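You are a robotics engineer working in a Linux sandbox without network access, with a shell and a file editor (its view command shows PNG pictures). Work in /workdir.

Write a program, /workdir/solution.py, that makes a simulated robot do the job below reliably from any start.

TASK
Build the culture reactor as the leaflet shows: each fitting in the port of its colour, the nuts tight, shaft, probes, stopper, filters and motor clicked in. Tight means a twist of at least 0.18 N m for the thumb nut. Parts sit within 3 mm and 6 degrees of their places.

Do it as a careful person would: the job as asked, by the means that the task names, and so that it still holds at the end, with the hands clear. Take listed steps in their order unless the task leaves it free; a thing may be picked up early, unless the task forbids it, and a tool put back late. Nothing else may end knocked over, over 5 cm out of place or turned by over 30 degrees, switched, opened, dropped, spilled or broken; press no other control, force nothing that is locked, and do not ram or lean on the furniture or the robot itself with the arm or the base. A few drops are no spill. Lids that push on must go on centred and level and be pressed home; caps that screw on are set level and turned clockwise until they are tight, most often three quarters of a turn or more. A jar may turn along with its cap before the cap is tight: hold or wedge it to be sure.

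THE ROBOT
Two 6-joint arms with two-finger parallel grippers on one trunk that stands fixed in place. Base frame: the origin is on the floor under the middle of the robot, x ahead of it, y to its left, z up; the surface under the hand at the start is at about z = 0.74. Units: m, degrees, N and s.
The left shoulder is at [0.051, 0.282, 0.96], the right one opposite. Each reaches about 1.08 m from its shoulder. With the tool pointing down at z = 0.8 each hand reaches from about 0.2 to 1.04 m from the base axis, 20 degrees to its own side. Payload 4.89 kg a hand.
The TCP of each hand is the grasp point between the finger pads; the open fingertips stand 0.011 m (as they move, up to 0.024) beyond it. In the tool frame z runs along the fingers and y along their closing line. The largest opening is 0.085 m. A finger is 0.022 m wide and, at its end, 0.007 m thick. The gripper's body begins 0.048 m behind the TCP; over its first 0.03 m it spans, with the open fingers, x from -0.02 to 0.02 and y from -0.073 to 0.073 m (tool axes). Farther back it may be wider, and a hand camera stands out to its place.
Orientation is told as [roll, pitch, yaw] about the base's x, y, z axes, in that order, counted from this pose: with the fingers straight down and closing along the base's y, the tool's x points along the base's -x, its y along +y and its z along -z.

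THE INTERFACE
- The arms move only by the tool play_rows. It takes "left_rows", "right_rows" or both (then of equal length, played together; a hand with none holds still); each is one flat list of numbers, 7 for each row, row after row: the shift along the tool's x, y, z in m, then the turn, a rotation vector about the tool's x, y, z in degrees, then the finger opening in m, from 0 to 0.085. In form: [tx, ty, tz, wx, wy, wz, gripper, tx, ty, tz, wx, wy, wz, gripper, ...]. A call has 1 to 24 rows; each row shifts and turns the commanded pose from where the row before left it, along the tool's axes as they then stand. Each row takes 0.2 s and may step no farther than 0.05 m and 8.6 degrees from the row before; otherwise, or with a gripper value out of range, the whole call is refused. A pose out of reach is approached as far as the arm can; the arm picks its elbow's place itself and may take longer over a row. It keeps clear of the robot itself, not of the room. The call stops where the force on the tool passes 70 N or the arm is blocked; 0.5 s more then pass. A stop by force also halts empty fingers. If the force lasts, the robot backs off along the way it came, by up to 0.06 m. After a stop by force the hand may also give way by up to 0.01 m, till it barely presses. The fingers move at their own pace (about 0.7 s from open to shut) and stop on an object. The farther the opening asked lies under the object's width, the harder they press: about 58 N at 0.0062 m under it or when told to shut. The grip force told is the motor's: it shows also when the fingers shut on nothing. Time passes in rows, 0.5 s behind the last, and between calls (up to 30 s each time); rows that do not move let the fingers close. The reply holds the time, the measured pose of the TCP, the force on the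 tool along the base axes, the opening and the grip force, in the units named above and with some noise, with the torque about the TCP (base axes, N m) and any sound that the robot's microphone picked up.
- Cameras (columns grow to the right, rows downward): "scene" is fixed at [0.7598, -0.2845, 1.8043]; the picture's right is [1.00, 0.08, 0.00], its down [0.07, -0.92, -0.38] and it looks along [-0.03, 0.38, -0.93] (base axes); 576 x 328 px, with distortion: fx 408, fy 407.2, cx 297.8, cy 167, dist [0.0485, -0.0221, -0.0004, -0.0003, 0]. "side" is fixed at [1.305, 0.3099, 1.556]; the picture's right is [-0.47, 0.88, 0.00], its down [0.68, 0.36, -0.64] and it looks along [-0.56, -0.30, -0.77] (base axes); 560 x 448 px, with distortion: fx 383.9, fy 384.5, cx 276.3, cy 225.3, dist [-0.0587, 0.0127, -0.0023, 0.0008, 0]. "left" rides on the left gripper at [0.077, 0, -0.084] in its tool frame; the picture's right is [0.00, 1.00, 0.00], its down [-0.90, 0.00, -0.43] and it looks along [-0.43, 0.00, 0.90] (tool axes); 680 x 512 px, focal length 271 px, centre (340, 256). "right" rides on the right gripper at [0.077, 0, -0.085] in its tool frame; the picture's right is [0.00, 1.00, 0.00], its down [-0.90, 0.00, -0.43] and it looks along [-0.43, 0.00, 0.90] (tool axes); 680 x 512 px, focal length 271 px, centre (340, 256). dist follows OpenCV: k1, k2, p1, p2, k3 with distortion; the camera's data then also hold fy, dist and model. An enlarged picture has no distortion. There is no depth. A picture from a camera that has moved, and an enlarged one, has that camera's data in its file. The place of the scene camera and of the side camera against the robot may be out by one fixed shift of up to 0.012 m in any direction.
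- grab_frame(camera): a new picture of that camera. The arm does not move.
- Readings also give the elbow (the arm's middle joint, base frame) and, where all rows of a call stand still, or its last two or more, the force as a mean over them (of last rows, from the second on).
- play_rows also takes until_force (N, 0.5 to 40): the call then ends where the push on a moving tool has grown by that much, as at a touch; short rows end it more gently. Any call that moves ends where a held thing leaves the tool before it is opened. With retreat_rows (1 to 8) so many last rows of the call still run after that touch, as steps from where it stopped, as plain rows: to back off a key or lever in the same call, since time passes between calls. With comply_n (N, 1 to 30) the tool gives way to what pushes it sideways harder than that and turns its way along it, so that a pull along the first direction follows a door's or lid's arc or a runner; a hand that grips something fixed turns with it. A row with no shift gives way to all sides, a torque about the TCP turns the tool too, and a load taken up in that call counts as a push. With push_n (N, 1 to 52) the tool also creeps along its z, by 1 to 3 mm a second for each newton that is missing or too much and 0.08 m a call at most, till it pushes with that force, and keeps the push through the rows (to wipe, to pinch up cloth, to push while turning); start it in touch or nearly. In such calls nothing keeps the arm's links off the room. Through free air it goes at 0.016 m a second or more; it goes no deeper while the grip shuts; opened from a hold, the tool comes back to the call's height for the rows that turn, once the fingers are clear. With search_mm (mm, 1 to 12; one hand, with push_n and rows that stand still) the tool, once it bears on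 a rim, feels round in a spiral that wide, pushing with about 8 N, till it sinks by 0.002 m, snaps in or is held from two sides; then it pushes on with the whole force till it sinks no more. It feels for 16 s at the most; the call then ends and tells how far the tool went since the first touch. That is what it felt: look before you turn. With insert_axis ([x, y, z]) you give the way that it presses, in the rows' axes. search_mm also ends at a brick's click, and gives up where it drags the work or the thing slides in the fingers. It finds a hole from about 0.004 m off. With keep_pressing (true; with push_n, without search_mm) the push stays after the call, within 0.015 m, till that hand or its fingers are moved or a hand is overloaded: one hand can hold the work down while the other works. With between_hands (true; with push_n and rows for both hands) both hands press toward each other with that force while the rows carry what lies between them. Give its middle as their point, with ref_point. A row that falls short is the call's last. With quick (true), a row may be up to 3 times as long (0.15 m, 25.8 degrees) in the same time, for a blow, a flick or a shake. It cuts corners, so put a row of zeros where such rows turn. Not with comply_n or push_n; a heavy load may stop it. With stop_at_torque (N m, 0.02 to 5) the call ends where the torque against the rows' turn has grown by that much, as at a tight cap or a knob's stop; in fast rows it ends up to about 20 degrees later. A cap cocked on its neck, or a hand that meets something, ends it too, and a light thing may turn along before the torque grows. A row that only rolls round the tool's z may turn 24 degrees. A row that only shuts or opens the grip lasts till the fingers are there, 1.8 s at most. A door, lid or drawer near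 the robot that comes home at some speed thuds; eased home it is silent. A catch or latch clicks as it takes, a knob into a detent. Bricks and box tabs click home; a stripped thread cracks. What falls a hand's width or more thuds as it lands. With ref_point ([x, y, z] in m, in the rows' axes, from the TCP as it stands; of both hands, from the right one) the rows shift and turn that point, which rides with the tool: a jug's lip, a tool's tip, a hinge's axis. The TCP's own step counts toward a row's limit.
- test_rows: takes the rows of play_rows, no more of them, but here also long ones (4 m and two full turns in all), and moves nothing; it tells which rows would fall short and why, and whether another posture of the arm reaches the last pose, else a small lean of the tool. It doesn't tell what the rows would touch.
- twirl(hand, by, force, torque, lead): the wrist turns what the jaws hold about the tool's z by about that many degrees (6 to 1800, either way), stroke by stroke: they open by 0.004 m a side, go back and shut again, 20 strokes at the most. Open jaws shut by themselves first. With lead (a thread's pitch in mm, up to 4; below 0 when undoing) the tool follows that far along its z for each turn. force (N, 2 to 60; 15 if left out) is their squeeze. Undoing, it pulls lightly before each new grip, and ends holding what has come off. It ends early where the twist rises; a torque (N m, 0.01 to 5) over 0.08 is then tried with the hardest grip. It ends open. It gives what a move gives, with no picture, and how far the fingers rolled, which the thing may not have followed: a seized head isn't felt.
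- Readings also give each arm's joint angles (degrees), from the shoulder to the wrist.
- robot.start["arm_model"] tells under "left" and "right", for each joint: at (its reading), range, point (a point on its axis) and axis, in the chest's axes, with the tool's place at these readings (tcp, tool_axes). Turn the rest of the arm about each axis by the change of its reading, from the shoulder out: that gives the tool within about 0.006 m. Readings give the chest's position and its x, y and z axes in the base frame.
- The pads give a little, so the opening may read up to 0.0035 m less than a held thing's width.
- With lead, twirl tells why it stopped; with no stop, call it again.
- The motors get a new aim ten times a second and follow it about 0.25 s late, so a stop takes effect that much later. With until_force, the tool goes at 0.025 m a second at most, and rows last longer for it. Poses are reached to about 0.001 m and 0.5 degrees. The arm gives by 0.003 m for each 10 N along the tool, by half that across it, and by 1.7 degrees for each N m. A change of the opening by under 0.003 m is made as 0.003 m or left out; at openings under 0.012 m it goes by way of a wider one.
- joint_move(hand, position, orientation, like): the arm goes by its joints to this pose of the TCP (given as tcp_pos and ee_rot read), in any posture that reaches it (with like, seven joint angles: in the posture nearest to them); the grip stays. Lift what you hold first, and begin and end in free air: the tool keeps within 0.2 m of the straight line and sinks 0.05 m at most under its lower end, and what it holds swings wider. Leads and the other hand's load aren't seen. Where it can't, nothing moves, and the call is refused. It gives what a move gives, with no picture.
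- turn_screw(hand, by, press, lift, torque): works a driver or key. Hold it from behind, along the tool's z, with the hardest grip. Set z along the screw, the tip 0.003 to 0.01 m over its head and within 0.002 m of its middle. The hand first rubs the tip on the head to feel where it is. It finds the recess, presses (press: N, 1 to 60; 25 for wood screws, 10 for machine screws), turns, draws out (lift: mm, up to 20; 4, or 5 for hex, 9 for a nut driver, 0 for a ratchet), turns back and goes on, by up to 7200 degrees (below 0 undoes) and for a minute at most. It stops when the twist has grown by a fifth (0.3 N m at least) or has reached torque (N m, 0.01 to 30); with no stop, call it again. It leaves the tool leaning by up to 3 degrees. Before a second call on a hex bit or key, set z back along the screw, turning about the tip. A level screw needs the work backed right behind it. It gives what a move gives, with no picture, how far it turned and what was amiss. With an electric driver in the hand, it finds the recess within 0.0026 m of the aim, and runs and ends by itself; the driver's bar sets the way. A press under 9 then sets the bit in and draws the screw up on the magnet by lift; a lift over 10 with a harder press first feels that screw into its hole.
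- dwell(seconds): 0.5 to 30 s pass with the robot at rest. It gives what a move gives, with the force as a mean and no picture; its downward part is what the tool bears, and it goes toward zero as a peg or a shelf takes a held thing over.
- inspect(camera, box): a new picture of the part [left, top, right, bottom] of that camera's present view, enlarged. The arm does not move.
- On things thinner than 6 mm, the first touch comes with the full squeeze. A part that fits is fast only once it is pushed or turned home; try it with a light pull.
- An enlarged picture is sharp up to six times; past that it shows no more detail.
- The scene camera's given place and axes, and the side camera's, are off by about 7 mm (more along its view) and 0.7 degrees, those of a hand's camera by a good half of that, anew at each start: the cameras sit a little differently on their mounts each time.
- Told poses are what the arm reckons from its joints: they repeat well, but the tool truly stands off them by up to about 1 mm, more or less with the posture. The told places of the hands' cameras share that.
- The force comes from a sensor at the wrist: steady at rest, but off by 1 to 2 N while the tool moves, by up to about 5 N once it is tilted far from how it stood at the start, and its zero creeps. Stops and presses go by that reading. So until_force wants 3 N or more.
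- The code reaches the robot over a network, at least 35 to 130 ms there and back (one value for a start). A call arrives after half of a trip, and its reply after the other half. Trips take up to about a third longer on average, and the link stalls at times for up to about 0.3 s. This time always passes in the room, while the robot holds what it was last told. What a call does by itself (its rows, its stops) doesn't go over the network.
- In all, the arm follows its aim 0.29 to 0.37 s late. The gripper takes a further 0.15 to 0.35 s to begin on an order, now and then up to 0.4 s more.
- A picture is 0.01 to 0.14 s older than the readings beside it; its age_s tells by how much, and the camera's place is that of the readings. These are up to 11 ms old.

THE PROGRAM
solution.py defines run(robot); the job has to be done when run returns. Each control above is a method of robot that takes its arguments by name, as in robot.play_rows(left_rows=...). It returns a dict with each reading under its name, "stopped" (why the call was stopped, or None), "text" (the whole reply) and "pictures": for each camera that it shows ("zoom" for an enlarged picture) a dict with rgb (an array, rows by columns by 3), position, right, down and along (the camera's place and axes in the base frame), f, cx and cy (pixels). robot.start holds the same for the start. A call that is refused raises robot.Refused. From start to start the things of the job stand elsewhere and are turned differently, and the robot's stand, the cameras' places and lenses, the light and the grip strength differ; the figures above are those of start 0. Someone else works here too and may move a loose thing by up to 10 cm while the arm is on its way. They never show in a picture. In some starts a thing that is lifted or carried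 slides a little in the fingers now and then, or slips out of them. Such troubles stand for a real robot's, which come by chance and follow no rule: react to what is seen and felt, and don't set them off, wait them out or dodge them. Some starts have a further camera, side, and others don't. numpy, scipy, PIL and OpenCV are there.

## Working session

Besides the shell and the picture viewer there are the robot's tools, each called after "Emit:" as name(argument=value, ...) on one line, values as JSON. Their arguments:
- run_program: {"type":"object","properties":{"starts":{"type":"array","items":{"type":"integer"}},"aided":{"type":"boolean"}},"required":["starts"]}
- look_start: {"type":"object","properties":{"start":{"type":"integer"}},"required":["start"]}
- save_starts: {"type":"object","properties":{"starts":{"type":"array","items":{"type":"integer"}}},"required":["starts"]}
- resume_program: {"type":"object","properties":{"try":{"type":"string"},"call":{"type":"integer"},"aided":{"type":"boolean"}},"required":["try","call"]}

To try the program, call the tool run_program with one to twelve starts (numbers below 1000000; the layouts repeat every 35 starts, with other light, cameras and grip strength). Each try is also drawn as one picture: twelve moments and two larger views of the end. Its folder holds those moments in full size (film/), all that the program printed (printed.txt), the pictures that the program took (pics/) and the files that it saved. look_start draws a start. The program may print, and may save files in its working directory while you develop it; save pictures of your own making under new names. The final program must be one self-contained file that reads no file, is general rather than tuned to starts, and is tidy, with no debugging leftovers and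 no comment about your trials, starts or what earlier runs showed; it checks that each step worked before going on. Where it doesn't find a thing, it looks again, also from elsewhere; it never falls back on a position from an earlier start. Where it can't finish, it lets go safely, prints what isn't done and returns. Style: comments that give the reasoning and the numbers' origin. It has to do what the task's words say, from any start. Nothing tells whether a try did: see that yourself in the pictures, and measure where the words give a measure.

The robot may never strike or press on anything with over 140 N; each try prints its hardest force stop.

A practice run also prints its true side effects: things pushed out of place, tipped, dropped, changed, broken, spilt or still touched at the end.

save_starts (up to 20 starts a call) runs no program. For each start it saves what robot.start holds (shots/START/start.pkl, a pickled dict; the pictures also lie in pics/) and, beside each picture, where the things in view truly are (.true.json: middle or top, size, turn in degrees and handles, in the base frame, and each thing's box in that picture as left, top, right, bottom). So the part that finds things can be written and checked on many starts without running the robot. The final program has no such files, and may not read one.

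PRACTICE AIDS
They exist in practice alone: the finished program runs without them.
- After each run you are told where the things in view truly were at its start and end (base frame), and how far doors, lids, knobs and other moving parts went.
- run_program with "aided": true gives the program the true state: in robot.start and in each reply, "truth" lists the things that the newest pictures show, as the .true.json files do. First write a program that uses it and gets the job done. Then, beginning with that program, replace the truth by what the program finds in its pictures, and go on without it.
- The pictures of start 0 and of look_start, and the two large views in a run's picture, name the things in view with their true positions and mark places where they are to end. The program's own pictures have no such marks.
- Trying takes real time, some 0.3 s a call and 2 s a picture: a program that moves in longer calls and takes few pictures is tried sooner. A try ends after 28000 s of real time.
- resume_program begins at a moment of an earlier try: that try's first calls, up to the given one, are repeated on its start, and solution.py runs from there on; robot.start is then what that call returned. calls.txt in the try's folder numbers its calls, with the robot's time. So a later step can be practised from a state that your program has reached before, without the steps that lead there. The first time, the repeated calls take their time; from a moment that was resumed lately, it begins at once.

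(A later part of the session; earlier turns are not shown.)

```bash
cd /workdir/log; ls; cut -c1-210 018_start3/log.txt | grep -v '    off' | grep -v stroke | head -190
```

```text
013_start26
013_start9
014_start26
016_start26
018_start0
018_start22
018_start26
018_start3
018_start7
018_start9
0/0s == stage 0  cpu 0
40/50s   found motor [539.1, -81.3, 759.0] tilt 90 gain 0.293
40/50s   found drive coupling [491.6, 199.8, 749.0] tilt 0 gain 0.257
40/50s   found plastic impeller [618.9, 260.7, 749.5] tilt 0 gain 0.232
40/50s   found filter [680.8, 322.8, 752.3] tilt 90 gain 0.198
40/50s   found thumb nut [923.2, 467.9, 749.0] tilt 0 gain 0.190
40/50s   found spacer sleeve [516.1, 78.8, 750.0] tilt 0 gain 0.182
40/50s   found thumb nut [820.9, 545.4, 749.0] tilt 0 gain 0.180
40/50s   found filter [658.6, 39.0, 752.3] tilt 90 gain 0.172
40/50s   found steel impeller [799.1, 419.0, 749.5] tilt 0 gain 0.170
40/50s   found blanking stopper [868.3, -106.1, 748.9] tilt 90 gain 0.169
40/50s   found thumb nut [885.7, 349.4, 749.0] tilt 0 gain 0.164
40/50s survey [('rack', [712.4, -45.2]), ('base', [834.2, 179.1]), ('leafl', [1123.3, 106.9]), ('holde', [639.9, 88.5]), ('head ', [1046.4, 375.6])]  []
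40/50s == stage 1 stirrer shaft cpu 30
56/106s base [833.8, 179.3, 740.0] -18.09 ([-0.4, 0.2, -0.0], [0.0, 0.0, 0.1]) agree 0.76 0.54 ([0.1, 2.0, 1.3], [-0.0, 0.1, -0.0]) #1 #2 #3 #4 #5 true-seen [0.2, -0.3, 0.0] tilt 0
59/110s fit stirrer shaft [686.3, -90.8, 804.4] by [0.3, -1.1, -0.1] tilt 0.6 agree 0.86 #6 true-seen [-0.3, 0.8, -0.4] tilt 0
59/110s pick stirrer shaft lean 0 [0.0, 0.0, 118.5]
62/113s fit stirrer shaft [686.2, -88.9, 804.6] by [-0.2, 1.8, 0.1] tilt 0.6 agree 0.81 #7 true-seen [-0.2, -1.1, -0.6] tilt 0
65/118s grip 10.0 ([0.1, 0.4, 0.0], [0.1, -0.0, 0.3]) [0.1 0.1 0.9]
71/127s hold 0.73 ([0.6, -2.5, -0.0], [-1.2, -0.2, -0.0]) slid 0.73 ([0.6, -2.6, -0.1], [-1.2, -0.2, -0.0]) #8 true-seen [0.3, 0.1, 0.5] tilt 1
73/128s sight base ([0.2, 0.1, 0.0], [0.0, 0.0, 0.0]) agree 0.81 of 134 #9 true-seen [0.1, -0.4, 0.0] tilt 0
74/130s   down 30.0 ([-0.3, 0.1, 30.3], [0.1, -0.0, -0.1]) [-0.1  0.6 -0.1] None 
75/131s   down 21.0 ([-0.3, 0.4, 21.5], [0.1, -0.0, -0.1]) [0.2 0.2 0.1] None 
76/133s      heard: snap
76/133s     stop [833.7, 179.9, 885.8] aim [0.5, -0.5, -3.1] [ 0.2 -0.2 -0.7] [-0.06  0.12  0.02] stopped in row 2 (left hand): the force on the tool changed by as much as was asked; the c
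76/133s   down -2.5 ([-0.0, 0.1, 0.2], [0.1, 0.1, -0.1]) [ 0.2 -0.2 -0.7] STOP heard: snap
80/136s confirm stirrer shaft [0.3, -0.2, 0.1] agree 0.79 #10 true-seen [-0.2, -0.2, 0.4] tilt 0
80/136s == stage 2 steel impeller cpu 32
83/140s fit steel impeller [799.3, 418.9, 749.6] by [0.1, -0.1, 0.1] tilt 0.0 agree 0.91 #11 true-seen [-0.3, 0.1, 0.4] tilt 0
83/140s pick steel impeller lean 0 [0.0, 0.0, 35.9]
86/142s fit steel impeller [799.2, 418.9, 749.4] by [-0.1, -0.0, -0.2] tilt 0.0 agree 0.73 #12 true-seen [-0.2, 0.1, 0.6] tilt 0
89/147s grip 17.5 ([-0.2, 0.1, 0.4], [0.1, 0.0, -0.1]) [0.6 0.2 0.6]
94/153s hold 0.50 ([-0.0, 0.5, -0.1], [0.0, 0.0, -0.5]) slid 0.50 ([-0.0, 0.4, -0.3], [-0.1, 0.1, -0.5]) #13 true-seen [0.3, -0.7, 0.1] tilt 0
96/154s sight stirrer shaft ([-0.1, -0.1, 0.0], [0.0, 0.0, -0.0]) agree 0.83 of 429 #14 true-seen [0.2, -0.3, 0.5] tilt 0
97/156s   down 115.0 ([-0.6, 0.4, 115.6], [-0.2, -0.3, 0.3]) [ 0.2 -0.1  0.2] None 
98/157s   down 106.0 ([0.4, -0.1, 106.2], [0.2, 0.1, -0.2]) [-0.1  0.2  0.7] None 
99/162s   down 23.5 ([0.4, -0.2, 23.8], [-0.2, -0.2, 0.3]) [-0.3 -0.1  0.1] None 
103/165s confirm steel impeller [0.6, -0.1, 0.3] agree 0.51 #15 true-seen [-0.5, -0.5, 0.2] tilt 0
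103/165s == stage 3 spacer sleeve cpu 33
108/172s fit spacer sleeve [516.2, 81.0, 750.0] by [0.2, 2.2, -0.0] tilt 0.0 agree 0.74 #16 true-seen [-0.2, -2.0, 0.0] tilt 0
108/172s pick spacer sleeve lean 0 [0.0, 0.0, 28.4]
111/175s fit spacer sleeve [516.1, 79.2, 750.1] by [-0.1, -1.8, 0.1] tilt 0.0 agree 0.85 #17 true-seen [-0.1, -0.2, -0.1] tilt 0
114/180s grip 16.1 ([0.3, 0.3, -0.0], [-0.2, 0.0, -0.2]) [0.2 0.4 0.7]
118/186s hold 0.62 ([0.4, -0.2, -0.5], [0.0, -0.2, 0.0]) slid 0.62 ([0.5, -0.3, -0.6], [0.1, -0.2, 0.1]) #18 true-seen [0.0, -0.4, -0.1] tilt 0
120/187s sight stirrer shaft ([0.3, -0.1, 0.0], [0.0, 0.0, 0.0]) agree 0.76 of 451 #19 true-seen [-0.1, -0.2, 0.5] tilt 0
121/189s   down 96.0 ([-0.0, -0.0, 96.3], [0.0, 0.2, 0.1]) [0.6 0.1 0.8] None 
122/190s   down 87.0 ([-0.0, -0.0, 87.1], [0.0, 0.2, 0.1]) [-0.3  0.6  0. ] None 
123/194s   down 11.5 ([0.5, 0.3, 11.3], [0.0, 0.2, 0.1]) [0.7 0.3 0.5] None 
127/198s confirm spacer sleeve [0.3, -0.1, -0.6] agree 0.85 #20 true-seen [-0.6, -0.1, 0.6] tilt 0
127/198s == stage 4 plastic impeller cpu 34
132/204s fit plastic impeller [618.9, 260.6, 749.5] by [-0.0, -0.1, 0.0] tilt 0.0 agree 0.77 #21 true-seen [1.1, 2.4, 0.5] tilt 0
132/204s pick plastic impeller lean 0 [0.0, 0.0, 35.9]
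135/207s fit plastic impeller [618.8, 260.6, 749.7] by [-0.1, -0.0, 0.1] tilt 0.0 agree 0.79 #22 true-seen [1.2, 2.4, 0.3] tilt 0
138/212s grip 18.0 ([-0.1, 0.2, 0.5], [-0.1, -0.0, -0.0]) [0.3 0.  1.1]
143/218s hold 0.50 ([0.3, -0.2, -0.0], [-0.3, -0.4, -0.1]) slid 0.50 ([0.4, -0.3, -0.0], [-0.3, -0.4, -0.1]) #23 true-seen [1.3, 2.8, 0.5] tilt 0
145/219s sight stirrer shaft ([-0.1, 0.0, 0.0], [0.0, 0.0, 0.0]) agree 0.76 of 512 #24 true-seen [-0.0, -0.2, 0.5] tilt 0
146/221s   down 76.0 ([-0.2, 0.6, 76.7], [0.2, -0.3, 0.1]) [0.  0.4 0.4] None 
147/222s   down 67.0 ([0.3, -0.2, 67.2], [0.2, -0.3, 0.1]) [-0.3 -0.3  0.4] None 
148/226s     stop [834.1, 179.3, 860.4] aim [-0.4, -0.0, -2.8] [ 0.7 -0.1  1.9] [0.02 0.07 0.01] stopped in row 3 (left hand): the force on the tool changed by as much as was asked; the c
148/226s   down -2.5 ([0.2, -0.2, -0.0], [-0.1, 0.1, 0.1]) [ 0.7 -0.1  1.9] STOP 
152/230s confirm plastic impeller [-0.0, -0.0, -0.1] agree 0.44 #25 true-seen [1.9, 2.5, 0.6] tilt 0
152/230s == stage 5 head plate cpu 35
157/236s fit head plate [1046.6, 376.1, 752.0] by [0.2, 0.5, 0.0] tilt 0.0 agree 0.96 #26 true-seen [-0.6, -0.1, -0.0] tilt 0
157/236s pick head plate lean 22 [-1.5, -4.1, 38.5]
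160/239s fit head plate [1046.5, 376.1, 752.0] by [-0.1, 0.1, 0.0] tilt 0.0 agree 0.93 #27 true-seen [-0.5, -0.1, -0.0] tilt 0
163/244s grip 31.2 ([-0.3, -0.4, 0.1], [-0.1, -0.3, 0.3]) [-2.1 -1.   0.3]
168/251s hold 0.90 ([-0.1, 0.2, 0.1], [0.0, 0.3, 0.1]) slid 0.90 ([-0.1, 0.2, 0.1], [0.0, 0.2, 0.1]) #28 true-seen [-0.0, -0.2, -0.2] tilt 0
170/252s sight base ([0.5, -0.1, -0.0], [0.0, 0.0, 0.1]) agree 0.80 of 75 #29 true-seen [-0.4, -0.3, 0.0] tilt 0
171/254s   down 50.0 ([-0.2, -0.2, 49.6], [0.0, 0.3, -0.1]) [-1.4 -0.7 -2.4] None 
172/255s   down 41.0 ([0.0, 0.2, 40.5], [0.0, 0.3, -0.1]) [-1.6 -1.1 -2.8] None 
173/258s     stop [831.4, 175.6, 888.5] aim [0.1, -0.5, -2.2] [-2.3 -0.9 -1.1] [ 0.06 -0.22  0.02] stopped in row 3 (left hand): the force on the tool changed by as much as was asked; the c
173/258s   down -2.5 ([0.0, 0.4, 0.0], [-0.0, -0.3, -0.1]) [-2.3 -0.9 -1.1] STOP 
177/262s confirm head plate [0.1, 0.1, -1.0] agree 0.92 #30 true-seen [0.3, 0.3, 1.0] tilt 0
177/262s == stage 6 thumb nut cpu 36
180/266s fit thumb nut [821.0, 545.8, 749.0] by [0.2, 0.4, -0.0] tilt 0.0 agree 0.58 #31 true-seen [-0.0, 0.2, 0.0] tilt 0
180/266s pick thumb nut lean 0 [0.0, 0.0, 29.0]
183/269s fit thumb nut [821.2, 545.7, 749.0] by [0.2, -0.1, -0.0] tilt 0.0 agree 0.66 #32 true-seen [-0.2, 0.3, 0.0] tilt 0
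186/274s grip 26.0 ([-0.0, 0.4, -0.1], [-0.3, -0.2, 0.0]) [0.2 0.4 0.3]
190/279s hold 0.84 ([-0.3, 0.2, -0.4], [0.2, 0.1, -0.0]) slid 0.89 ([-1.7, -0.7, -1.8], [-0.7, 1.6, -0.0]) #33 true-seen [-0.4, -0.6, 0.3] tilt 1
192/280s sight base ([0.0, -0.3, 0.0], [0.0, 0.0, 0.3]) agree 0.79 of 357 #34 true-seen [-0.4, 0.0, 0.0] tilt 0
193/282s   down 28.0 ([-0.0, -0.1, 27.5], [0.0, -0.1, -0.2]) [0.  0.5 0.4] None 
194/283s   down 19.0 ([0.3, -0.1, 19.5], [0.0, -0.1, -0.2]) [ 0.6 -0.2  0.3] None 
195/284s     stop [857.5, 249.7, 891.0] aim [-0.3, -0.0, -2.3] [0.7 0.7 1. ] [-0.07  0.12  0.02] stopped in row 2 (left hand): the force on the tool changed by as much as was asked; the c
195/284s   down 3.5 ([0.1, 0.1, 5.6], [0.0, -0.1, -0.2]) [0.7 0.7 1. ] STOP 
227/381s     stop [857.0, 249.3, 886.1] aim [-0.3, 0.1, 1.9] [ 1.6 -0.5  0.6] [ 0.12 -0.14 -0.13] stopped in row 16 (left hand): the torque grew by the amount asked; the commanded pose is 
228/401s   twirl [-0.03  0.03  0.  ] the twist at the wrist rose to the torque asked for
232/405s confirm thumb nut [0.0, -0.1, -0.6] agree 0.74 #35 true-seen [-0.2, -0.3, 0.6] tilt 0
232/405s == stage 7 thumb nut cpu 37
235/408s fit thumb nut [885.5, 349.6, 749.0] by [-0.2, 0.2, 0.0] tilt 0.0 agree 0.65 #36 true-seen [0.5, -0.6, -0.0] tilt 0
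235/408s pick thumb nut lean 0 [0.0, 0.0, 29.0]
238/411s fit thumb nut [885.6, 349.6, 748.8] by [0.0, 0.0, -0.2] tilt 0.0 agree 0.76 #37 true-seen [0.4, -0.6, 0.2] tilt 0
241/416s grip 26.0 ([0.1, 0.1, -0.4], [0.3, -0.2, -0.3]) [0.  0.3 0.6]
246/423s hold 0.82 ([-0.6, -1.0, -0.4], [-0.9, 0.5, 0.0]) slid 0.83 ([-1.0, -1.7, -1.1], [-1.7, 0.9, -0.0]) #38 true-seen [0.1, 0.4, 0.6] tilt 0
248/424s sight base ([-0.8, 0.7, 0.0], [0.0, 0.0, 0.0]) agree 0.81 of 174 #39 true-seen [0.4, -0.6, 0.0] tilt 0
249/426s   down 28.0 ([-0.1, -0.4, 28.3], [0.1, 0.0, 0.0]) [-0.3  0.6  0.5] None 
250/427s   down 19.0 ([-0.1, -0.1, 18.6], [0.1, 0.0, 0.0]) [0.3 0.3 0.7] None 
251/428s     stop [763.0, 158.0, 890.2] aim [0.7, 0.7, -1.4] [-1.   0.3  0.9] [-0.06 -0.07 -0.01] stopped in row 2 (left hand): the force on the tool changed by as much as was asked; the c
251/428s   down 3.5 ([-0.4, -0.3, 5.2], [-0.1, 0.1, 0.0]) [-1.   0.3  0.9] STOP 
283/527s     stop [763.4, 158.3, 886.5] aim [-0.5, -1.2, 1.2] [-0.5  0.8  0.2] [-0.02  0.08 -0.23] stopped in row 16 (left hand): the torque grew by the amount asked; the commanded pose is 
284/548s   twirl [0.02 0.   0.  ] the twist at the wrist rose to the torque asked for
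288/552s confirm thumb nut [0.1, 0.2, -0.5] agree 0.77 #40 true-seen [-0.2, 0.2, 0.5] tilt 0
288/552s == stage 8 thumb nut cpu 38
291/556s fit thumb nut [923.8, 467.4, 749.0] by [0.6, -0.5, 0.0] tilt 0.0 agree 0.62 #41 true-seen [0.2, -0.4, -0.0] tilt 0
291/556s pick thumb nut lean 0 [0.0, 0.0, 29.0]
294/558s fit thumb nut [923.8, 467.4, 748.9] by [0.1, 0.0, -0.1] tilt 0.0 agree 0.75 #42 true-seen [0.2, -0.4, 0.1] tilt 0
297/564s grip 25.6 ([-0.1, 0.4, 0.1], [-0.2, 0.2, 0.2]) [0.1 0.2 0.7]
301/569s hold 0.85 ([-0.4, -0.3, -0.5], [-0.4, 0.4, -0.0]) slid 0.87 ([-0.9, -1.4, -1.5], [-1.5, 0.9, 0.0]) #43 true-seen [-0.2, -0.1, 0.6] tilt 0
303/570s sight base ([-0.3, -0.9, 0.0], [0.0, 0.0, -0.2]) agree 0.75 of 219 #44 true-seen [0.7, 0.3, 0.0] tilt 0
304/572s   down 28.0 ([0.0, 0.6, 28.4], [0.2, -0.0, 0.1]) [ 0.7  0.3 -0.3] None 
305/573s   down 19.0 ([-0.6, 0.2, 19.3], [0.2, -0.0, 0.1]) [0.2 0.3 0.7] None 
306/575s     stop [878.2, 120.0, 891.1] aim [0.4, -0.1, -2.2] [0.6 0.3 1.2] [-0.05  0.06 -0.01] stopped in row 2 (left hand): the force on the tool changed by as much as was asked; the c
306/575s   down 3.5 ([-0.1, -0.1, 5.5], [0.2, -0.0, 0.1]) [0.6 0.3 1.2] STOP 
338/665s     stop [878.1, 119.9, 886.0] aim [-0.0, -0.2, 1.6] [ 1.1 -0.2  0.6] [-0.01  0.04 -0.16] stopped in row 16 (left hand): the torque grew by the amount asked; the commanded pose is 
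339/686s   twirl [-0.07  0.03 -0.01] the twist at the wrist rose to the torque asked for
343/690s confirm thumb nut [0.1, -0.1, -0.8] agree 0.82 #45 true-seen [-0.2, 0.4, 0.8] tilt 0
343/690s == stage 9 drive coupling cpu 40
346/694s fit drive coupling [491.4, 199.7, 749.1] by [-0.1, -0.1, 0.1] tilt 0.0 agree 0.95 #46 true-seen [0.6, 0.3, -0.1] tilt 0
346/694s pick drive coupling lean 0 [0.0, 0.0, 28.8]
349/696s fit drive coupling [491.6, 199.7, 748.9] by [0.2, -0.0, -0.2] tilt 0.0 agree 0.90 #47 true-seen [0.4, 0.3, 0.1] tilt 0
352/702s grip 19.9 ([0.5, -0.1, 0.5], [-0.0, -0.1, -0.0]) [ 0.7 -0.1  0.9]
357/708s hold 0.72 ([-0.0, -0.2, -0.1], [-0.2, 0.1, -0.0]) slid 0.72 ([-0.0, -0.2, -0.1], [-0.2, 0.1, -0.0]) #48 true-seen [-0.4, -0.6, -0.0] tilt 0
359/710s sight stirrer shaft ([0.5, 0.8, 0.0], [0.0, 0.0, 0.0]) agree 0.85 of 106 #49 true-seen [0.1, -0.4, 0.5] tilt 0
360/711s   down 26.0 ([0.1, -0.0, 26.3], [0.0, 0.2, 0.3]) [0.6 0.2 0.3] None 
361/713s   down 17.0 ([-0.2, -0.0, 16.6], [0.0, 0.2, -0.2]) [0.6 0.  0.1] None 
362/714s   down -2.5 ([-0.3, -0.4, -0.4], [-0.3, -0.1, -0.2]) [0.5 0.3 4.6] None 
366/719s confirm drive coupling [-0.3, -0.4, 0.1] agree 0.80 #50 true-seen [0.3, -0.0, -0.1] tilt 0
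366/719s == stage 10 blanking stopper cpu 41
371/732s fit blanking stopper [868.8, -105.9, 748.8] by [0.4, 0.2, -0.1] tilt 90.0 agree 0.71 #51 true-seen [0.2, -0.1, 0.2] tilt 90
371/732s relocate blanking stopper left [894.2, 386.0] lean 105
374/738s fit blanking stopper [868.6, -105.9, 748.9] by [-0.2, -0.1, 0.1] tilt 90.0 agree 0.73 #52 true-seen [0.4, -0.1, 0.1] tilt 90
377/744s grip 18.0 ([-0.1, -0.3, 0.2], [0.1, -0.1, -0.3]) [ 0.8 -0.6  1.1]
383/752s hold 0.64 ([-0.2, 0.5, -0.6], [-0.2, -0.1, -0.2]) slid 0.64 ([-0.2, 0.6, -0.9], [-0.1, -0.0, -0.2]) #53 true-seen [0.9, -0.7, -0.1] tilt 90
384/754s   down 12.0 ([-0.4, 0.1, 12.1], [0.1, -0.2, -0.0]) [ 1.  -0.5  0.9] None 
385/756s   down 3.0 ([-0.4, 0.0, 2.6], [0.1, -0.2, -0.0]) [ 1.3 -0.8  0.7] None 
386/757s   down -2.5 ([0.0, 0.4, -0.4], [-0.0, -0.3, 0.0]) [ 0.5 -0.2  4.1] None 
391/762s fit blanking stopper [902.4, 370.9, 748.8] by [2.4, 0.9, -0.0] tilt 90.0 agree 0.67 #54 true-seen [0.6, 0.1, 0.2] tilt 90
391/762s pick blanking stopper lean 60 [-24.1, 0.0, 34.7]
395/767s fit blanking stopper [902.4, 370.9, 749.0] by [0.1, 0.0, 0.2] tilt 90.0 agree 0.80 #55 true-seen [0.6, 0.1, 0.0] tilt 90
398/772s grip 17.5 ([-0.1, 0.4, 0.1], [-0.3, -0.2, 0.3]) [-0.2  0.1  0.9]
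405/785s hold 0.68 ([0.0, 0.2, 0.5], [-0.2, 0.2, -0.1]) slid 0.67 ([-0.0, -0.0, 0.9], [-0.3, 0.2, -0.1]) #56 true-seen [0.0, -0.4, -0.0] tilt 1
407/786s sight head plate ([0.4, 0.3, 0.0], [0.0, 0.0, 0.0]) agree 0.66 of 152 #57 true-seen [1.2, 0.7, 0.0] tilt 0
408/788s   down 26.0 ([-0.4, 0.4, 26.0], [-0.1, 0.3, -0.0]) [-1.8 -3.   0.5] None 
409/789s   down 17.0 ([-0.3, 0.2, 17.0], [-0.0, -0.2, 0.0]) [-2.2 -3.1 -0.3] None 
410/791s     stop [833.8, 120.5, 883.9] aim [0.2, -0.6, -3.4] [-2.2 -3.2  0.9] [ 0.24 -0.31 -0.19] stopped in row 2 (left hand): the force on the tool changed by as much as was asked; the c
410/791s   down -2.5 ([0.1, 0.1, 1.2], [0.1, -0.2, 0.1]) [-2.2 -3.2  0.9] STOP 
417/801s     stop [841.4, 144.6, 907.5] aim [-0.2, -0.7, -3.1] [0.1 0.4 2.1] [-0.09  0.02  0.  ] stopped in row 2 (left hand): the force on the tool changed by as much as was asked; the c
417/801s   touch ([0.2, 0.8, 0.3], [0.2, 0.2, 0.2]) [0.1 0.4 2.1] 
418/804s   press 20 ([0.7, 0.6, -0.1], [0.1, -0.1, 0.2]) [-2.5  1.  20.8] 
419/806s      heard: snap
419/806s   press 35 ([-0.0, 0.6, -0.9], [0.2, -0.3, 0.2]) [-5.8  2.2 34.6] heard: snap
423/810s confirm blanking stopper [0.4, 0.5, 0.6] agree 0.72 #58 true-seen [0.3, -0.5, -0.6] tilt 0
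423/810s == stage 11 temperature probe cpu 50
426/813s fit temperature probe [660.3, -49.4, 794.0] by [-0.6, 0.5, -0.0] tilt 0.2 agree 0.78 #59 true-seen [0.7, -0.6, 0.0] tilt 0
426/813s pick temperature probe lean 0 [0.0, 0.0, 98.4]
430/817s fit temperature probe [660.5, -49.6, 793.8] by [0.2, -0.2, -0.1] tilt 0.2 agree 0.76 #60 true-seen [0.5, -0.4, 0.2] tilt 0
433/821s grip 18.0 ([-0.4, 0.2, -4.3], [0.3, 0.1, -0.1]) [0.6 0.5 0.8]
439/829s hold 0.59 ([0.4, -0.4, -0.2], [-0.4, -0.2, 0.0]) slid 0.59 ([0.4, -0.5, -0.5], [-0.3, -0.2, 0.0]) #61 true-seen [-0.0, 0.4, 0.4] tilt 0
441/830s sight head plate ([0.7, 0.8, 0.0], [0.0, 0.0, -0.0]) agree 0.74 of 574 #62 true-seen [0.4, -0.0, 0.0] tilt 0
442/832s   down 72.0 ([0.3, -0.3, 61.7], [0.2, 0.2, 0.1]) [-0.1  0.6 -0.3] None 
443/833s   down 63.0 ([-0.1, 0.1, 58.5], [-0.1, -0.1, 0.1]) [ 0.2  0.2 -0.4] None 
444/836s     stop [826.8, 214.7, 898.2] aim [-0.7, 0.5, 13.6] [1.2 0.7 1.1] [-0.05  0.05  0.  ] stopped in row 3 (left hand): the force on the tool changed by as much as was asked; the c
444/836s   down -2.5 ([-0.0, -0.2, 1.0], [-0.1, -0.1, 0.1]) [1.2 0.7 1.1] STOP 
445/838s      heard: snap
445/838s   push [-4.7  2.1 28.1] heard: snap
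449/843s confirm temperature probe [0.8, -0.0, 0.5] agree 0.72 #63 true-seen [-0.5, 0.2, -0.5] tilt 0
449/843s == stage 12 oxygen probe cpu 50
452/846s fit oxygen probe [763.9, -41.4, 799.0] by [0.1, -0.7, -0.0] tilt 0.1 agree 0.74 #64 true-seen [0.1, -0.6, 0.0] tilt 0
452/846s pick oxygen probe lean 0 [0.0, -0.0, 108.4]
455/849s fit oxygen probe [763.7, -41.1, 799.0] by [-0.2, 0.4, 0.0] tilt 0.2 agree 0.75 #65 true-seen [0.3, -0.9, 0.0] tilt 0
458/854s grip 18.0 ([-0.3, -0.4, -3.6], [0.0, -0.4, -0.1]) [ 0.6  0.6 -0.2]
464/863s hold 0.77 ([1.5, 1.2, 0.2], [0.4, -0.6, -0.1]) slid 0.77 ([1.6, 1.2, 0.6], [0.5, -0.9, -0.1]) #66 true-seen [-0.1, -0.7, -0.3] tilt 0
466/864s sight head plate ([0.2, 0.1, 0.0], [0.0, 0.0, -0.3]) agree 0.77 of 734 #67 true-seen [0.2, -0.1, 0.0] tilt 0
467/866s   down 82.0 ([0.2, -0.1, 74.8], [0.3, 0.0, -0.1]) [0.5 0.4 0. ] None 
468/867s   down 73.0 ([0.2, -0.3, 69.4], [0.3, 0.0, -0.1]) [0.5 0.7 0.3] None 
469/871s     stop [861.7, 203.4, 898.9] aim [-0.3, 0.9, 8.5] [1.1 0.3 1.7] [-0.08  0.13  0.  ] stopped in row 3 (left hand): the force on the tool changed by as much as was asked; the c
469/871s   down -2.5 ([0.1, -0.2, 1.2], [0.3, 0.0, -0.1]) [1.1 0.3 1.7] STOP 
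470/873s      heard: snap
470/873s   push [-3.4  1.6 26.2] heard: snap
474/878s confirm oxygen probe [-0.3, -0.4, -0.8] agree 0.80 #68 true-seen [0.4, -0.6, 0.8] tilt 0
474/878s == stage 13 acidity probe cpu 51
477/882s fit acidity probe [699.5, -24.8, 799.0] by [-0.4, 0.6, -0.0] tilt 0.1 agree 0.74 #69 true-seen [0.5, -0.2, 0.0] tilt 0
477/882s pick acidity probe lean 0 [-0.0, 0.0, 114.4]
480/885s fit acidity probe [699.6, -24.7, 798.9] by [0.1, 0.1, -0.1] tilt 0.0 agree 0.77 #70 true-seen [0.4, -0.3, 0.1] tilt 0
483/890s grip 18.0 ([-0.7, 0.2, -2.9], [0.2, -0.0, -0.1]) [0.6 0.6 0.6]
489/898s hold 0.66 ([-0.1, -0.7, 0.0], [-0.4, 0.1, 0.1]) slid 0.66 ([-0.1, -0.7, 0.0], [-0.4, 0.1, 0.1]) #71 true-seen [-0.3, -0.1, -0.1] tilt 1
491/899s sight head plate ([0.1, -0.3, 0.0], [0.0, 0.0, -0.2]) agree 0.75 of 805 #72 true-seen [0.0, 0.2, 0.0] tilt 0
492/900s   down 82.0 ([0.4, -0.4, 74.5], [-0.4, 0.3, 0.2]) [0.8 0.4 0.4] None 
493/901s   down 73.0 ([-0.0, -0.1, 69.2], [-0.0, -0.0, 0.2]) [0.5 0.2 0.2] None 
494/905s     stop [868.0, 169.0, 905.5] aim [-0.5, -0.1, 10.1] [0.3 0.1 1.6] [-0.02  0.08  0.01] stopped in row 3 (left hand): the force on the tool changed by as much as was asked; the c
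494/905s   down -2.5 ([-0.2, 0.5, 1.0], [0.0, 0.0, -0.3]) [0.3 0.1 1.6] STOP 
```

```bash
cd /workdir/log; cut -c1-190 018_start3/log.txt | grep -v stroke | awk '/stage 14/{f=1} f' | grep -v '    off' | head -120
```

```text
499/912s == stage 14 vent condenser cpu 53
502/915s fit vent condenser [738.5, -0.7, 787.0] by [-0.2, 0.3, 0.0] tilt 0.1 agree 0.72 #74 true-seen [0.5, -0.3, -0.0] tilt 0
502/915s pick vent condenser lean 0 [0.0, 0.0, 79.3]
505/918s fit vent condenser [738.4, -0.7, 787.1] by [-0.1, -0.0, 0.1] tilt 0.2 agree 0.72 #75 true-seen [0.6, -0.3, -0.1] tilt 0
508/923s grip 20.4 ([-0.2, 0.6, -3.1], [0.1, -0.4, 0.1]) [0.4 1.  0.8]
512/928s hold 0.63 ([1.1, 0.2, -0.1], [-0.4, -0.7, 0.1]) slid 0.64 ([1.2, 0.2, -0.2], [-0.4, -0.6, 0.1]) #76 true-seen [-0.5, -0.3, 0.4] tilt 0
514/929s sight head plate ([-0.5, -0.0, 0.0], [0.0, 0.0, -0.0]) agree 0.68 of 474 #77 true-seen [0.5, 0.2, 0.0] tilt 0
515/931s   down 52.0 ([0.7, 0.0, 44.2], [0.2, 0.1, 0.1]) [ 0.   0.8 -0.2] None 
516/932s   down 43.0 ([0.6, -0.1, 39.0], [0.2, 0.1, 0.1]) [0.2 0.4 0.2] None 
517/935s     stop [807.1, 155.1, 898.9] aim [-1.3, -0.4, 11.3] [0.7 0.6 1.1] [-0.03  0.04  0.  ] stopped in row 3 (left hand): the force on the tool changed by as much as was asked; the c
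517/935s   down -2.5 ([0.6, 0.3, -0.4], [-0.2, -0.0, 0.2]) [0.7 0.6 1.1] STOP 
521/938s confirm vent condenser [0.0, 0.1, 0.4] agree 0.55 #78 true-seen [-0.4, -0.5, -0.4] tilt 0
521/938s == stage 15 air pipe cpu 54
524/942s fit air pipe [725.1, -65.4, 804.5] by [0.2, -0.2, -0.0] tilt 0.5 agree 0.72 #79 true-seen [-0.1, -0.6, -0.5] tilt 0
524/942s pick air pipe lean 0 [-0.0, -0.0, 128.5]
527/944s fit air pipe [725.1, -65.4, 804.4] by [0.1, 0.0, -0.1] tilt 0.5 agree 0.67 #80 true-seen [-0.1, -0.6, -0.4] tilt 0
530/950s grip 14.9 ([-0.1, 0.3, 0.2], [-0.1, -0.1, -0.3]) [0.2 0.4 0.1]
536/958s hold 0.78 ([0.8, 1.7, -0.1], [0.6, -0.4, -0.1]) slid 0.78 ([0.8, 1.8, -0.2], [0.6, -0.4, -0.1]) #81 true-seen [-0.4, -1.2, -0.1] tilt 1
538/959s sight head plate ([-0.2, 0.0, 0.0], [0.0, 0.0, -0.1]) agree 0.75 of 1315 #82 true-seen [0.7, 0.2, 0.0] tilt 0
539/961s   down 87.0 ([0.3, 0.5, 86.4], [0.1, 0.1, -0.2]) [0.5 0.8 0. ] None 
540/962s   down 78.0 ([-0.5, -0.6, 78.2], [0.1, 0.1, -0.2]) [0.4 0.4 0.5] None 
541/966s     stop [800.3, 190.9, 916.5] aim [-0.1, -0.2, -1.8] [0.8 0.3 0.4] [-0.05  0.1   0.01] stopped in row 4 (left hand): the force on the tool changed by as much as was asked; the c
541/966s   down -2.5 ([0.2, 0.2, -0.3], [-0.3, -0.3, 0.3]) [0.8 0.3 0.4] STOP 
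545/970s confirm air pipe [0.1, 0.1, -0.5] agree 0.78 #83 true-seen [-0.1, -1.0, 0.0] tilt 0
545/970s == stage 16 filter cpu 55
549/975s fit filter [680.9, 323.0, 752.3] by [0.1, 0.3, 0.0] tilt 90.0 agree 0.73 #84
549/975s pick filter lean 30 [-11.0, -0.0, 32.4]
552/979s fit filter [680.9, 323.1, 752.2] by [-0.0, 0.0, -0.1] tilt 90.0 agree 0.55 #85
555/984s grip 24.8 ([0.1, 0.3, 0.3], [-0.1, 0.1, 0.0]) [ 5.9 -2.3  1.1]
561/994s hold 0.52 ([-0.4, 0.5, -0.2], [0.3, 0.1, 0.5]) slid 0.52 ([-0.2, 0.5, -0.3], [0.3, 0.1, 0.5]) #86
563/995s sight vent condenser ([-0.2, -0.1, 0.0], [0.0, 0.0, 0.0]) agree 0.49 of 315 #87 true-seen [0.2, -0.5, 0.0] tilt 0
564/997s   down 21.0 ([-0.4, -0.2, 20.7], [-0.2, -0.0, -0.1]) [-1.7 -1.5  0.4] None 
565/998s   down 12.0 ([-0.4, -0.4, 11.8], [-0.1, -0.0, -0.0]) [-1.3 -1.9 -0.2] None 
566/1000s     stop [797.7, 149.8, 934.0] aim [0.2, 0.1, -3.0] [-1.1 -1.1  1.4] [ 0.12 -0.14  0.03] stopped in row 2 (left hand): the force on the tool changed by as much as was asked; the c
566/1000s   down -2.5 ([0.4, 0.3, 1.0], [-0.2, -0.0, -0.1]) [-1.1 -1.1  1.4] STOP 
571/1007s     stop [807.0, 155.9, 955.6] aim [-0.2, -0.5, -3.3] [0.5 0.7 0.9] [-0.11  0.1  -0.02] stopped in row 2 (left hand): the force on the tool changed by as much as was asked; the c
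571/1007s   touch ([0.2, 0.3, 0.4], [-0.3, 0.1, -0.0]) [0.5 0.7 0.9] 
572/1010s   press 20 ([0.5, 0.1, -0.1], [-0.4, -0.3, -0.0]) [-1.8  0.6 20.1] 
573/1012s      heard: snap
573/1012s   press 35 ([0.5, -0.0, -1.2], [-0.5, -0.8, -0.0]) [-2.   0.3 33.7] heard: snap
577/1016s confirm filter [0.5, 0.0, -0.1] agree 0.53 #88
577/1016s == stage 17 filter cpu 56
580/1019s fit filter [658.5, 39.6, 752.4] by [-0.1, 0.6, 0.1] tilt 90.0 agree 0.76 #89
580/1019s pick filter lean 38 [-20.8, 2.9, 31.8]
584/1024s fit filter [658.4, 39.5, 752.3] by [-0.1, -0.1, -0.1] tilt 90.0 agree 0.59 #90
587/1029s grip 24.4 ([-1.1, 0.1, -4.7], [-0.0, -0.1, -0.0]) [ 0.1 -4.7  0.6]
593/1040s hold 0.53 ([0.0, 0.8, -0.2], [0.6, 0.2, 0.1]) slid 0.54 ([0.0, 0.8, -0.1], [0.7, 0.3, 0.2]) #91
595/1041s sight air pipe ([0.0, 0.0, 0.0], [0.0, 0.0, -0.0]) agree 0.00 of 0 #92 true-seen [0.1, -0.9, -0.5] tilt 0
596/1042s   down 21.0 ([-0.9, 0.0, 12.2], [0.1, 0.2, -0.0]) [ 4.1 -0.3  1. ] None 
597/1043s   down 12.0 ([-0.4, 0.6, 7.6], [0.2, 0.3, 0.0]) [4.3 0.4 0.7] None 
598/1044s     stop [807.7, 205.5, 933.9] aim [0.0, -0.4, 11.9] [4.3 0.  2.9] [-0.03  0.62 -0.31] stopped in row 2 (left hand): the force on the tool changed by as much as was asked; the c
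598/1044s   down -2.5 ([0.6, 0.2, 1.1], [0.1, 0.2, -0.0]) [4.3 0.  2.9] STOP 
603/1052s     stop [800.2, 190.0, 955.6] aim [0.1, 1.1, -3.2] [0.4 1.  1.5] [-0.11  0.1  -0.02] stopped in row 2 (left hand): the force on the tool changed by as much as was asked; the c
603/1052s   touch ([0.3, -1.0, 0.4], [0.1, -0.0, -0.2]) [0.4 1.  1.5] 
604/1054s   press 20 ([0.5, -1.0, -0.2], [0.1, -0.4, -0.2]) [-1.   1.4 19.7] 
605/1057s      heard: snap
605/1057s   press 35 ([1.2, -1.2, -1.2], [0.1, -0.9, -0.2]) [-2.   1.6 33.9] heard: snap
609/1061s confirm filter [0.1, -0.0, -0.0] agree 0.72 #93
609/1061s == stage 18 motor cpu 57
612/1068s fit motor [538.9, -81.0, 759.1] by [-0.1, 0.3, 0.1] tilt 90.0 agree 0.77 #94
612/1068s relocate motor left [630.0, 280.0] lean 60
615/1077s fit motor [541.0, -82.3, 759.2] by [2.0, -1.4, 0.1] tilt 90.0 agree 0.67 #95
618/1082s grip 37.9 ([-0.8, 0.3, -3.4], [0.0, 0.1, 0.2]) [ 4.  -0.3  1.2]
624/1091s hold 0.69 ([0.0, 0.3, 0.0], [0.2, -0.0, -0.0]) slid 0.70 ([-0.1, 0.2, -1.1], [0.1, 0.1, -0.1]) #96
625/1092s   down 12.0 ([-1.9, -0.0, 3.1], [-0.1, 0.5, 0.1]) [-1.6 -3.2 -2.2] None 
626/1094s   down 3.0 ([-0.5, 0.3, 0.1], [0.1, 0.4, 0.2]) [-2.2 -2.5  0.9] None 
627/1094s     stop [627.1, 274.3, 796.8] aim [3.6, -0.6, 11.9] [-1.9 -2.5  0.4] [ 0.28 -0.29 -0.05] stopped in row 2 (left hand): the force on the tool changed by as much as was asked; the c
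627/1094s   down -2.5 ([-0.9, -0.0, -0.1], [0.3, 0.1, -0.3]) [-1.9 -2.5  0.4] STOP 
632/1101s fit motor [629.2, 280.9, 781.5] by [-0.9, 0.7, -0.0] tilt 0.0 agree 0.76 #97
632/1101s pick motor lean 0 [0.0, 0.0, 78.9]
635/1104s fit motor [629.4, 281.2, 781.3] by [0.1, 0.3, -0.2] tilt 0.0 agree 0.70 #98
638/1109s grip 38.9 ([-0.4, 0.3, 0.6], [-0.1, 0.0, 0.1]) [0.5 0.9 2.6]
644/1118s hold 0.75 ([0.9, 0.4, -0.8], [0.2, -1.0, -0.0]) slid 0.75 ([1.0, 0.4, -1.1], [0.1, -0.9, -0.0]) #99
646/1120s sight head plate ([0.4, -0.0, 0.0], [0.0, 0.0, 0.1]) agree 0.71 of 1168 #100 true-seen [0.2, 0.3, 0.0] tilt 0
647/1121s   down 48.0 ([0.4, 0.5, 47.9], [-0.3, -0.0, -0.1]) [ 0.3  0.8 -1.6] None 
648/1123s   down 39.0 ([0.4, 0.4, 38.7], [-0.3, -0.0, -0.1]) [ 0.7  1.1 -1.6] None 
649/1125s     stop [835.0, 179.3, 944.6] aim [-1.0, -0.6, -10.4] [1.4 0.6 0.2] [-0.12  0.11  0.02] stopped in row 2 (left hand): the force on the tool changed by as much as was asked; the c
649/1125s   down -2.5 ([0.2, -0.0, 8.4], [0.1, 0.2, -0.1]) [1.4 0.6 0.2] STOP 
650/1142s   SEARCH ([-2.5, -0.9, 8.0], [0.3, 0.3, -0.4]) [-0.5  1.5  6.3] 
651/1144s TROUBLE the motor did not go in
656/1148s hold 0.72 ([2.7, 0.5, -0.3], [0.4, -2.5, -0.1]) slid 0.75 ([3.4, 0.6, -0.3], [0.4, -3.1, 0.0]) #101
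658/1149s sight head plate ([0.1, 0.2, 0.0], [0.0, 0.0, 0.1]) agree 0.74 of 1154 #102 true-seen [0.2, 0.1, 0.0] tilt 0
659/1151s   down 48.0 ([0.3, 0.2, 46.3], [0.1, -0.1, -0.2]) [ 1.1  1.1 -2.1] None 
660/1152s   down 39.0 ([0.1, 0.3, 37.1], [0.1, -0.2, -0.2]) [ 0.9  0.6 -1.8] None 
661/1154s     stop [835.5, 179.3, 944.2] aim [0.2, 0.1, -6.3] [-0.4  1.2 -0.7] [-0.12  0.19  0.01] stopped in row 2 (left hand): the force on the tool changed by as much as was asked; the c
661/1154s   down -2.5 ([-0.1, -0.2, 7.6], [0.1, -0.1, -0.2]) [-0.4  1.2 -0.7] STOP 
662/1171s   SEARCH ([-2.3, 1.4, 7.6], [-0.8, -0.2, -0.5]) [ 1.7 -3.5  5.6] 
663/1173s TROUBLE the motor did not go in
663/1173s put down motor [630.0, 280.0, 740.0]
668/1180s hold 0.71 ([1.9, 1.0, -0.1], [0.7, -1.6, -0.1]) slid 0.71 ([1.9, 1.0, -0.0], [0.7, -1.6, -0.1]) #103
669/1181s   down 12.0 ([0.7, 2.1, 11.2], [0.3, 0.1, -0.0]) [ 1.7  1.3 -1.3] None 
670/1183s   down 3.0 ([0.0, 1.5, 1.9], [0.3, 0.1, -0.0]) [ 1.   0.5 -1.7] None 
671/1184s   down -2.5 ([-0.3, 0.2, -1.8], [0.0, -0.2, 0.0]) [0.8 1.1 1.5] None 
676/1189s fit motor [629.5, 280.1, 781.4] by [-0.2, 0.2, -0.1] tilt 0.0 agree 0.71 #104
676/1189s pick motor lean 0 [0.0, 0.0, 78.9]
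679/1191s fit motor [629.5, 280.1, 781.2] by [-0.0, -0.0, -0.2] tilt 0.0 agree 0.71 #105
682/1197s grip 38.4 ([-0.2, 1.1, -0.6], [0.2, -0.2, 0.1]) [ 1.1 -0.2  0.1]
688/1205s hold 0.73 ([0.3, -0.4, -0.6], [-0.5, -0.9, -0.1]) slid 0.75 ([0.4, -0.3, -1.0], [-0.5, -0.8, -0.1]) #106
690/1206s sight head plate ([-0.1, 0.1, 0.0], [0.0, 0.0, 0.0]) agree 0.69 of 1058 #107 true-seen [0.3, 0.0, 0.0] tilt 0
691/1208s   down 48.0 ([0.0, 0.0, 45.6], [0.3, -0.0, -0.2]) [ 1.1  0.9 -1.8] None 
692/1209s   down 39.0 ([-0.2, -0.1, 38.2], [0.3, -0.0, -0.2]) [ 0.7  0.4 -1.5] None 
693/1212s     stop [835.1, 179.6, 943.0] aim [0.6, -0.4, -7.1] [ 0.6 -0.4 -0.2] [-0.09  0.04  0.  ] stopped in row 2 (left hand): the force on the tool changed by as much as was asked; the c
693/1212s   down -2.5 ([-0.3, 0.1, 8.1], [0.3, -0.1, -0.2]) [ 0.6 -0.4 -0.2] STOP 
694/1219s      heard: snap
694/1219s     stop [835.1, 178.5, 941.5] aim [-0.0, 1.1, 1.5] [-6.5  4.1 -1.7] [-0.62 -0.19  0.04] stopped in row 8 (left hand): it sank and bears again, or is held from two sides; the comm
694/1219s   SEARCH ([-0.3, -1.0, 6.6], [0.6, 0.2, -0.6]) [-6.5  4.1 -1.7] heard: snap
695/1220s      heard: pop
695/1220s TROUBLE the motor did not go in
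715/1249s base [833.7, 178.6, 740.0] -18.03 ([0.4, -0.2, 0.0], [0.0, 0.0, -0.1]) agree 0.62 0.53 ([0.4, 2.0, 1.2], [-0.0, 0.0, 0.0]) #108 #109 #110 #111 #112 true-seen [0.3, 0.4, 0.0] tilt 0
720/1258s hold 0.76 ([0.3, -0.1, -0.2], [-0.1, -0.4, -0.1]) slid 0.76 ([0.3, -0.1, -0.2], [-0.1, -0.4, -0.1]) #113
722/1259s sight head plate ([-0.3, -0.0, 0.0], [0.0, 0.0, 0.0]) agree 0.74 of 1171 #114 true-seen [0.2, -0.8, 0.0] tilt 0
723/1261s   down 48.0 ([0.6, -0.4, 49.1], [0.4, -0.2, -0.1]) [ 1.3  0.2 -1.6] None 
724/1263s   down 39.0 ([0.8, -0.3, 39.5], [0.0, 0.2, -0.1]) [ 1.1  0.1 -1.8] None 
725/1265s     stop [836.1, 179.3, 943.0] aim [-2.1, 1.1, -11.6] [ 0.6  0.5 -0.7] [-0.14  0.11  0.  ] stopped in row 2 (left hand): the force on the tool changed by as much as was asked; the 
725/1265s   down -2.5 ([0.4, 0.1, 8.0], [0.0, 0.2, -0.1]) [ 0.6  0.5 -0.7] STOP 
726/1275s      heard: snap
726/1275s     stop [836.5, 178.1, 941.5] aim [-0.4, 1.2, 1.5] [-6.3  5.7 -0.7] [-0.56 -0.14  0.09] stopped in row 8 (left hand): it sank and bears again, or is held from two sides; the comm
726/1275s   SEARCH ([0.8, -1.1, 6.5], [0.5, 0.9, -0.8]) [-6.3  5.7 -0.7] heard: snap
727/1277s      heard: pop
727/1277s TROUBLE the motor did not go in
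```

```bash
cd /workdir/log; for s in 7 9 22; do echo "=== $s"; grep -n -E "TROUBLE" 018_start$s/log.txt | cut -c1-120 | head -20; done; echo; cut -c1-200 018_start7/log.txt | grep -v stroke | grep -v '    off' | awk '/stage 4/{f=1} /stage 6/{f=0} f' | head -60
```

```text
=== 7
88:166/248s TROUBLE the stirrer shaft is not where it was
93:227/334s TROUBLE the stirrer shaft is not where it was
413:758/1293s TROUBLE the motor slipped out of the fingers
418:793/1358s TROUBLE there is no clear way for the hand
421:796/1367s TROUBLE there is no clear way for the hand
425:820/1415s TROUBLE there is no clear way for the hand
428:823/1424s TROUBLE there is no clear way for the hand
431:826/1433s TROUBLE there is no clear way for the hand
434:829/1442s TROUBLE there is no clear way for the hand
=== 9
144:261/447s TROUBLE the thumb nut is not where it was
394:681/1168s TROUBLE the air pipe is not where it was
399:741/1258s TROUBLE the air pipe is not where it was
411:796/1350s TROUBLE there is no way to bring the filter to its place
413:812/1380s TROUBLE there is no way to bring the filter to its place
414:812/1380s TROUBLE there is no way to bring the filter to its place
415:812/1380s TROUBLE there is no way to bring the filter to its place
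416:812/1380s TROUBLE there is no way to bring the filter to its place
=== 22
41:92/161s TROUBLE the fingers met something on their way to the steel impeller
110:232/364s TROUBLE the head plate is not where it was
112:272/422s TROUBLE there is no way to bring the head plate to its place
113:272/422s TROUBLE there is no way to bring the head plate to its place
115:288/449s TROUBLE there is no way to bring the head plate to its place
116:288/449s TROUBLE there is no way to bring the head plate to its place
117:288/449s TROUBLE there is no way to bring the head plate to its place
118:288/449s TROUBLE there is no way to bring the head plate to its place

145/224s == stage 4 plastic impeller cpu 34
150/230s fit plastic impeller [712.5, 402.0, 749.5] by [-0.4, 0.1, 0.0] tilt 0.0 agree 0.79 #24 true-seen [0.5, 3.0, 0.5] tilt 0
150/230s pick plastic impeller lean 0 [0.0, 0.0, 35.9]
153/233s fit plastic impeller [712.7, 401.9, 749.5] by [0.1, -0.1, -0.1] tilt 0.0 agree 0.77 #25 true-seen [0.3, 3.1, 0.5] tilt 0
156/238s grip 17.5 ([-0.6, -0.2, 0.4], [-0.1, 0.1, 0.2]) [-0.4 -0.6  0.7]
161/245s hold 0.08 ([0.9, 0.6, -0.2], [0.4, -0.5, -0.4]) slid 0.40 ([-9.8, -7.0, -3.4], [-11.2, 15.4, -0.0]) #26 true-seen [0.8, 1.8, 3.6] tilt 2
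164/247s hold 0.26 ([0.5, 0.5, -0.1], [1.0, -1.2, 0.1]) slid 0.30 ([-0.3, -0.3, -3.3], [-0.1, -0.1, 0.7]) #27 true-seen [6.8, 6.2, 9.9] tilt 21
166/248s sight stirrer shaft ([-0.2, 0.4, 0.0], [0.0, 0.0, 0.0]) agree 0.17 of 211 #28 true-seen [1.1, -0.5, 0.5] tilt 0
166/248s TROUBLE the stirrer shaft is not where it was
204/300s survey [('rack', [701.7, 40.6]), ('base', [816.6, 192.2]), ('leafl', [1172.1, 218.4]), ('holde', [604.0, 123.3]), ('head ', [965.1, 318.5])]  []
220/326s base [817.1, 192.3, 740.0] -133.43 ([0.5, 0.1, 0.0], [0.0, 0.0, 0.1]) agree 0.63 0.44 ([-1.4, 5.9, 5.8], [0.4, 0.2, -0.2]) #29 #30 #31 #32 #33 true-seen [0.9, -0.3, 0.0] tilt 0
225/333s hold 0.15 ([0.2, 0.5, -0.0], [0.6, -0.2, 0.9]) slid 0.25 ([-1.8, -8.2, 2.6], [-11.4, 2.5, 0.2]) #34 true-seen [1.6, 7.9, 10.7] tilt 23
227/334s sight stirrer shaft ([0.1, 0.7, 0.0], [0.0, 0.0, 0.0]) agree 0.17 of 259 #35 true-seen [0.8, -0.7, 0.5] tilt 0
227/334s TROUBLE the stirrer shaft is not where it was
265/385s survey [('rack', [701.7, 40.6]), ('base', [816.3, 192.6]), ('leafl', [1172.1, 218.4]), ('holde', [604.0, 123.3]), ('head ', [965.1, 318.5])]  []
265/385s put down plastic impeller [675.0, 490.0, 740.0]
268/392s hold 0.27 ([-0.0, 0.3, -0.0], [0.4, -0.1, 0.3]) slid 0.29 ([-5.8, -9.8, -16.1], [-13.7, 8.1, 0.2]) #36 true-seen [3.7, 8.0, 9.9] tilt 22
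269/394s   down 12.0 ([0.5, -0.3, 12.5], [0.2, 0.1, 0.3]) [0.3 0.3 0.2] None 
270/396s   down 3.0 ([0.4, -0.5, 3.3], [-0.2, -0.2, -0.2]) [0.3 0.6 0.2] None 
271/397s   down -2.5 ([-0.1, 0.4, -2.7], [-0.2, -0.2, -0.2]) [0.7 0.  0.5] None 
289/424s base [817.1, 192.4, 740.0] -133.51 ([0.8, -0.2, 0.0], [0.0, 0.0, -0.1]) agree 0.62 0.45 ([-1.5, 5.6, 5.5], [0.4, 0.1, -0.2]) #37 #38 #39 #40 #41 true-seen [0.9, -0.4, 0.0] tilt 0
292/429s fit plastic impeller [677.9, 499.4, 749.6] by [2.9, 9.1, 0.1] tilt 0.0 agree 0.71 #42 true-seen [1.1, 3.6, 0.4] tilt 0
292/429s pick plastic impeller lean 0 [0.0, 0.0, 35.9]
295/432s fit plastic impeller [678.0, 499.4, 749.4] by [0.1, 0.0, -0.2] tilt 0.0 agree 0.71 #43 true-seen [1.0, 3.6, 0.6] tilt 0
298/437s grip 17.5 ([-0.1, -0.3, 0.5], [0.2, 0.0, -0.1]) [-0.1 -0.9 -0.1]
303/444s hold 0.47 ([-0.8, 0.0, 0.2], [0.0, 0.5, -0.7]) slid 0.46 ([-0.7, 0.4, 0.6], [0.4, 0.4, -0.8]) #44 true-seen [2.5, 2.7, 0.4] tilt 0
305/445s sight stirrer shaft ([0.1, 0.2, 0.0], [0.0, 0.0, -0.0]) agree 0.60 of 534 #45 true-seen [0.8, -0.4, 0.5] tilt 0
306/447s   down 76.0 ([0.0, -0.5, 76.7], [-0.0, -0.2, -0.0]) [ 0.2 -0.7  0.5] None 
307/449s   down 67.0 ([-0.6, 0.3, 67.4], [-0.0, -0.2, -0.0]) [ 0.1 -0.4  0.3] None 
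308/452s     stop [817.4, 191.9, 860.3] aim [0.2, 0.7, -4.0] [-0.5 -0.9  1.5] [ 0.11 -0.05  0.02] stopped in row 3 (left hand): the force on the tool changed by as much as was asked; the c
308/452s   down -2.5 ([-0.2, -0.3, 0.1], [-0.0, -0.2, -0.0]) [-0.5 -0.9  1.5] STOP 
312/456s confirm plastic impeller [0.2, -0.2, 0.8] agree 0.47 #46 true-seen [1.9, 2.8, -0.3] tilt 0
312/456s == stage 5 head plate cpu 45
315/459s fit head plate [965.1, 319.6, 752.0] by [-0.0, 1.1, 0.0] tilt 0.0 agree 0.92 #47 true-seen [0.9, -0.6, -0.0] tilt 0
315/459s pick head plate lean 0 [0.0, 0.0, 36.1]
318/462s fit head plate [965.1, 319.6, 752.1] by [-0.0, -0.0, 0.1] tilt 0.0 agree 0.86 #48 true-seen [0.9, -0.6, -0.1] tilt 0
321/468s grip 31.9 ([-0.5, -0.3, -0.0], [-0.2, 0.0, -0.1]) [-0.7 -0.8  1.6]
326/474s hold 0.78 ([-0.6, 0.1, 0.4], [0.2, 0.3, -0.0]) slid 0.77 ([-0.5, 0.2, 0.7], [0.3, 0.3, -0.1]) #49 true-seen [0.9, -0.5, -0.1] tilt 0
328/475s sight base ([0.6, -0.4, 0.0], [0.0, 0.0, 0.1]) agree 0.90 of 269 #50 true-seen [0.3, -0.0, 0.0] tilt 0
329/477s   down 50.0 ([0.1, -0.2, 50.3], [-0.0, -0.2, -0.1]) [ 0.  -0.5 -2.8] None 
330/478s   down 41.0 ([0.4, 0.0, 41.1], [-0.0, -0.2, -0.1]) [ 0.2 -0.2 -2.4] None 
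331/480s     stop [818.2, 191.5, 921.1] aim [-0.8, 0.1, -38.0] [-0.5 -0.3 -3. ] [ 0.03 -0.02  0.  ] stopped in row 1 (left hand): the force on the tool changed by as much as was asked; the c
331/480s   down -2.5 ([0.5, -0.1, 35.5], [-0.0, -0.2, -0.1]) [-0.5 -0.3 -3. ] STOP 
332/499s   SEARCH ([0.8, 0.1, -0.9], [0.1, 0.6, 1.5]) [-9.8  7.5  8. ] 
336/504s confirm head plate [-0.0, 0.3, 0.5] agree 0.84 #51 true-seen [1.1, -0.2, -0.5] tilt 0
```

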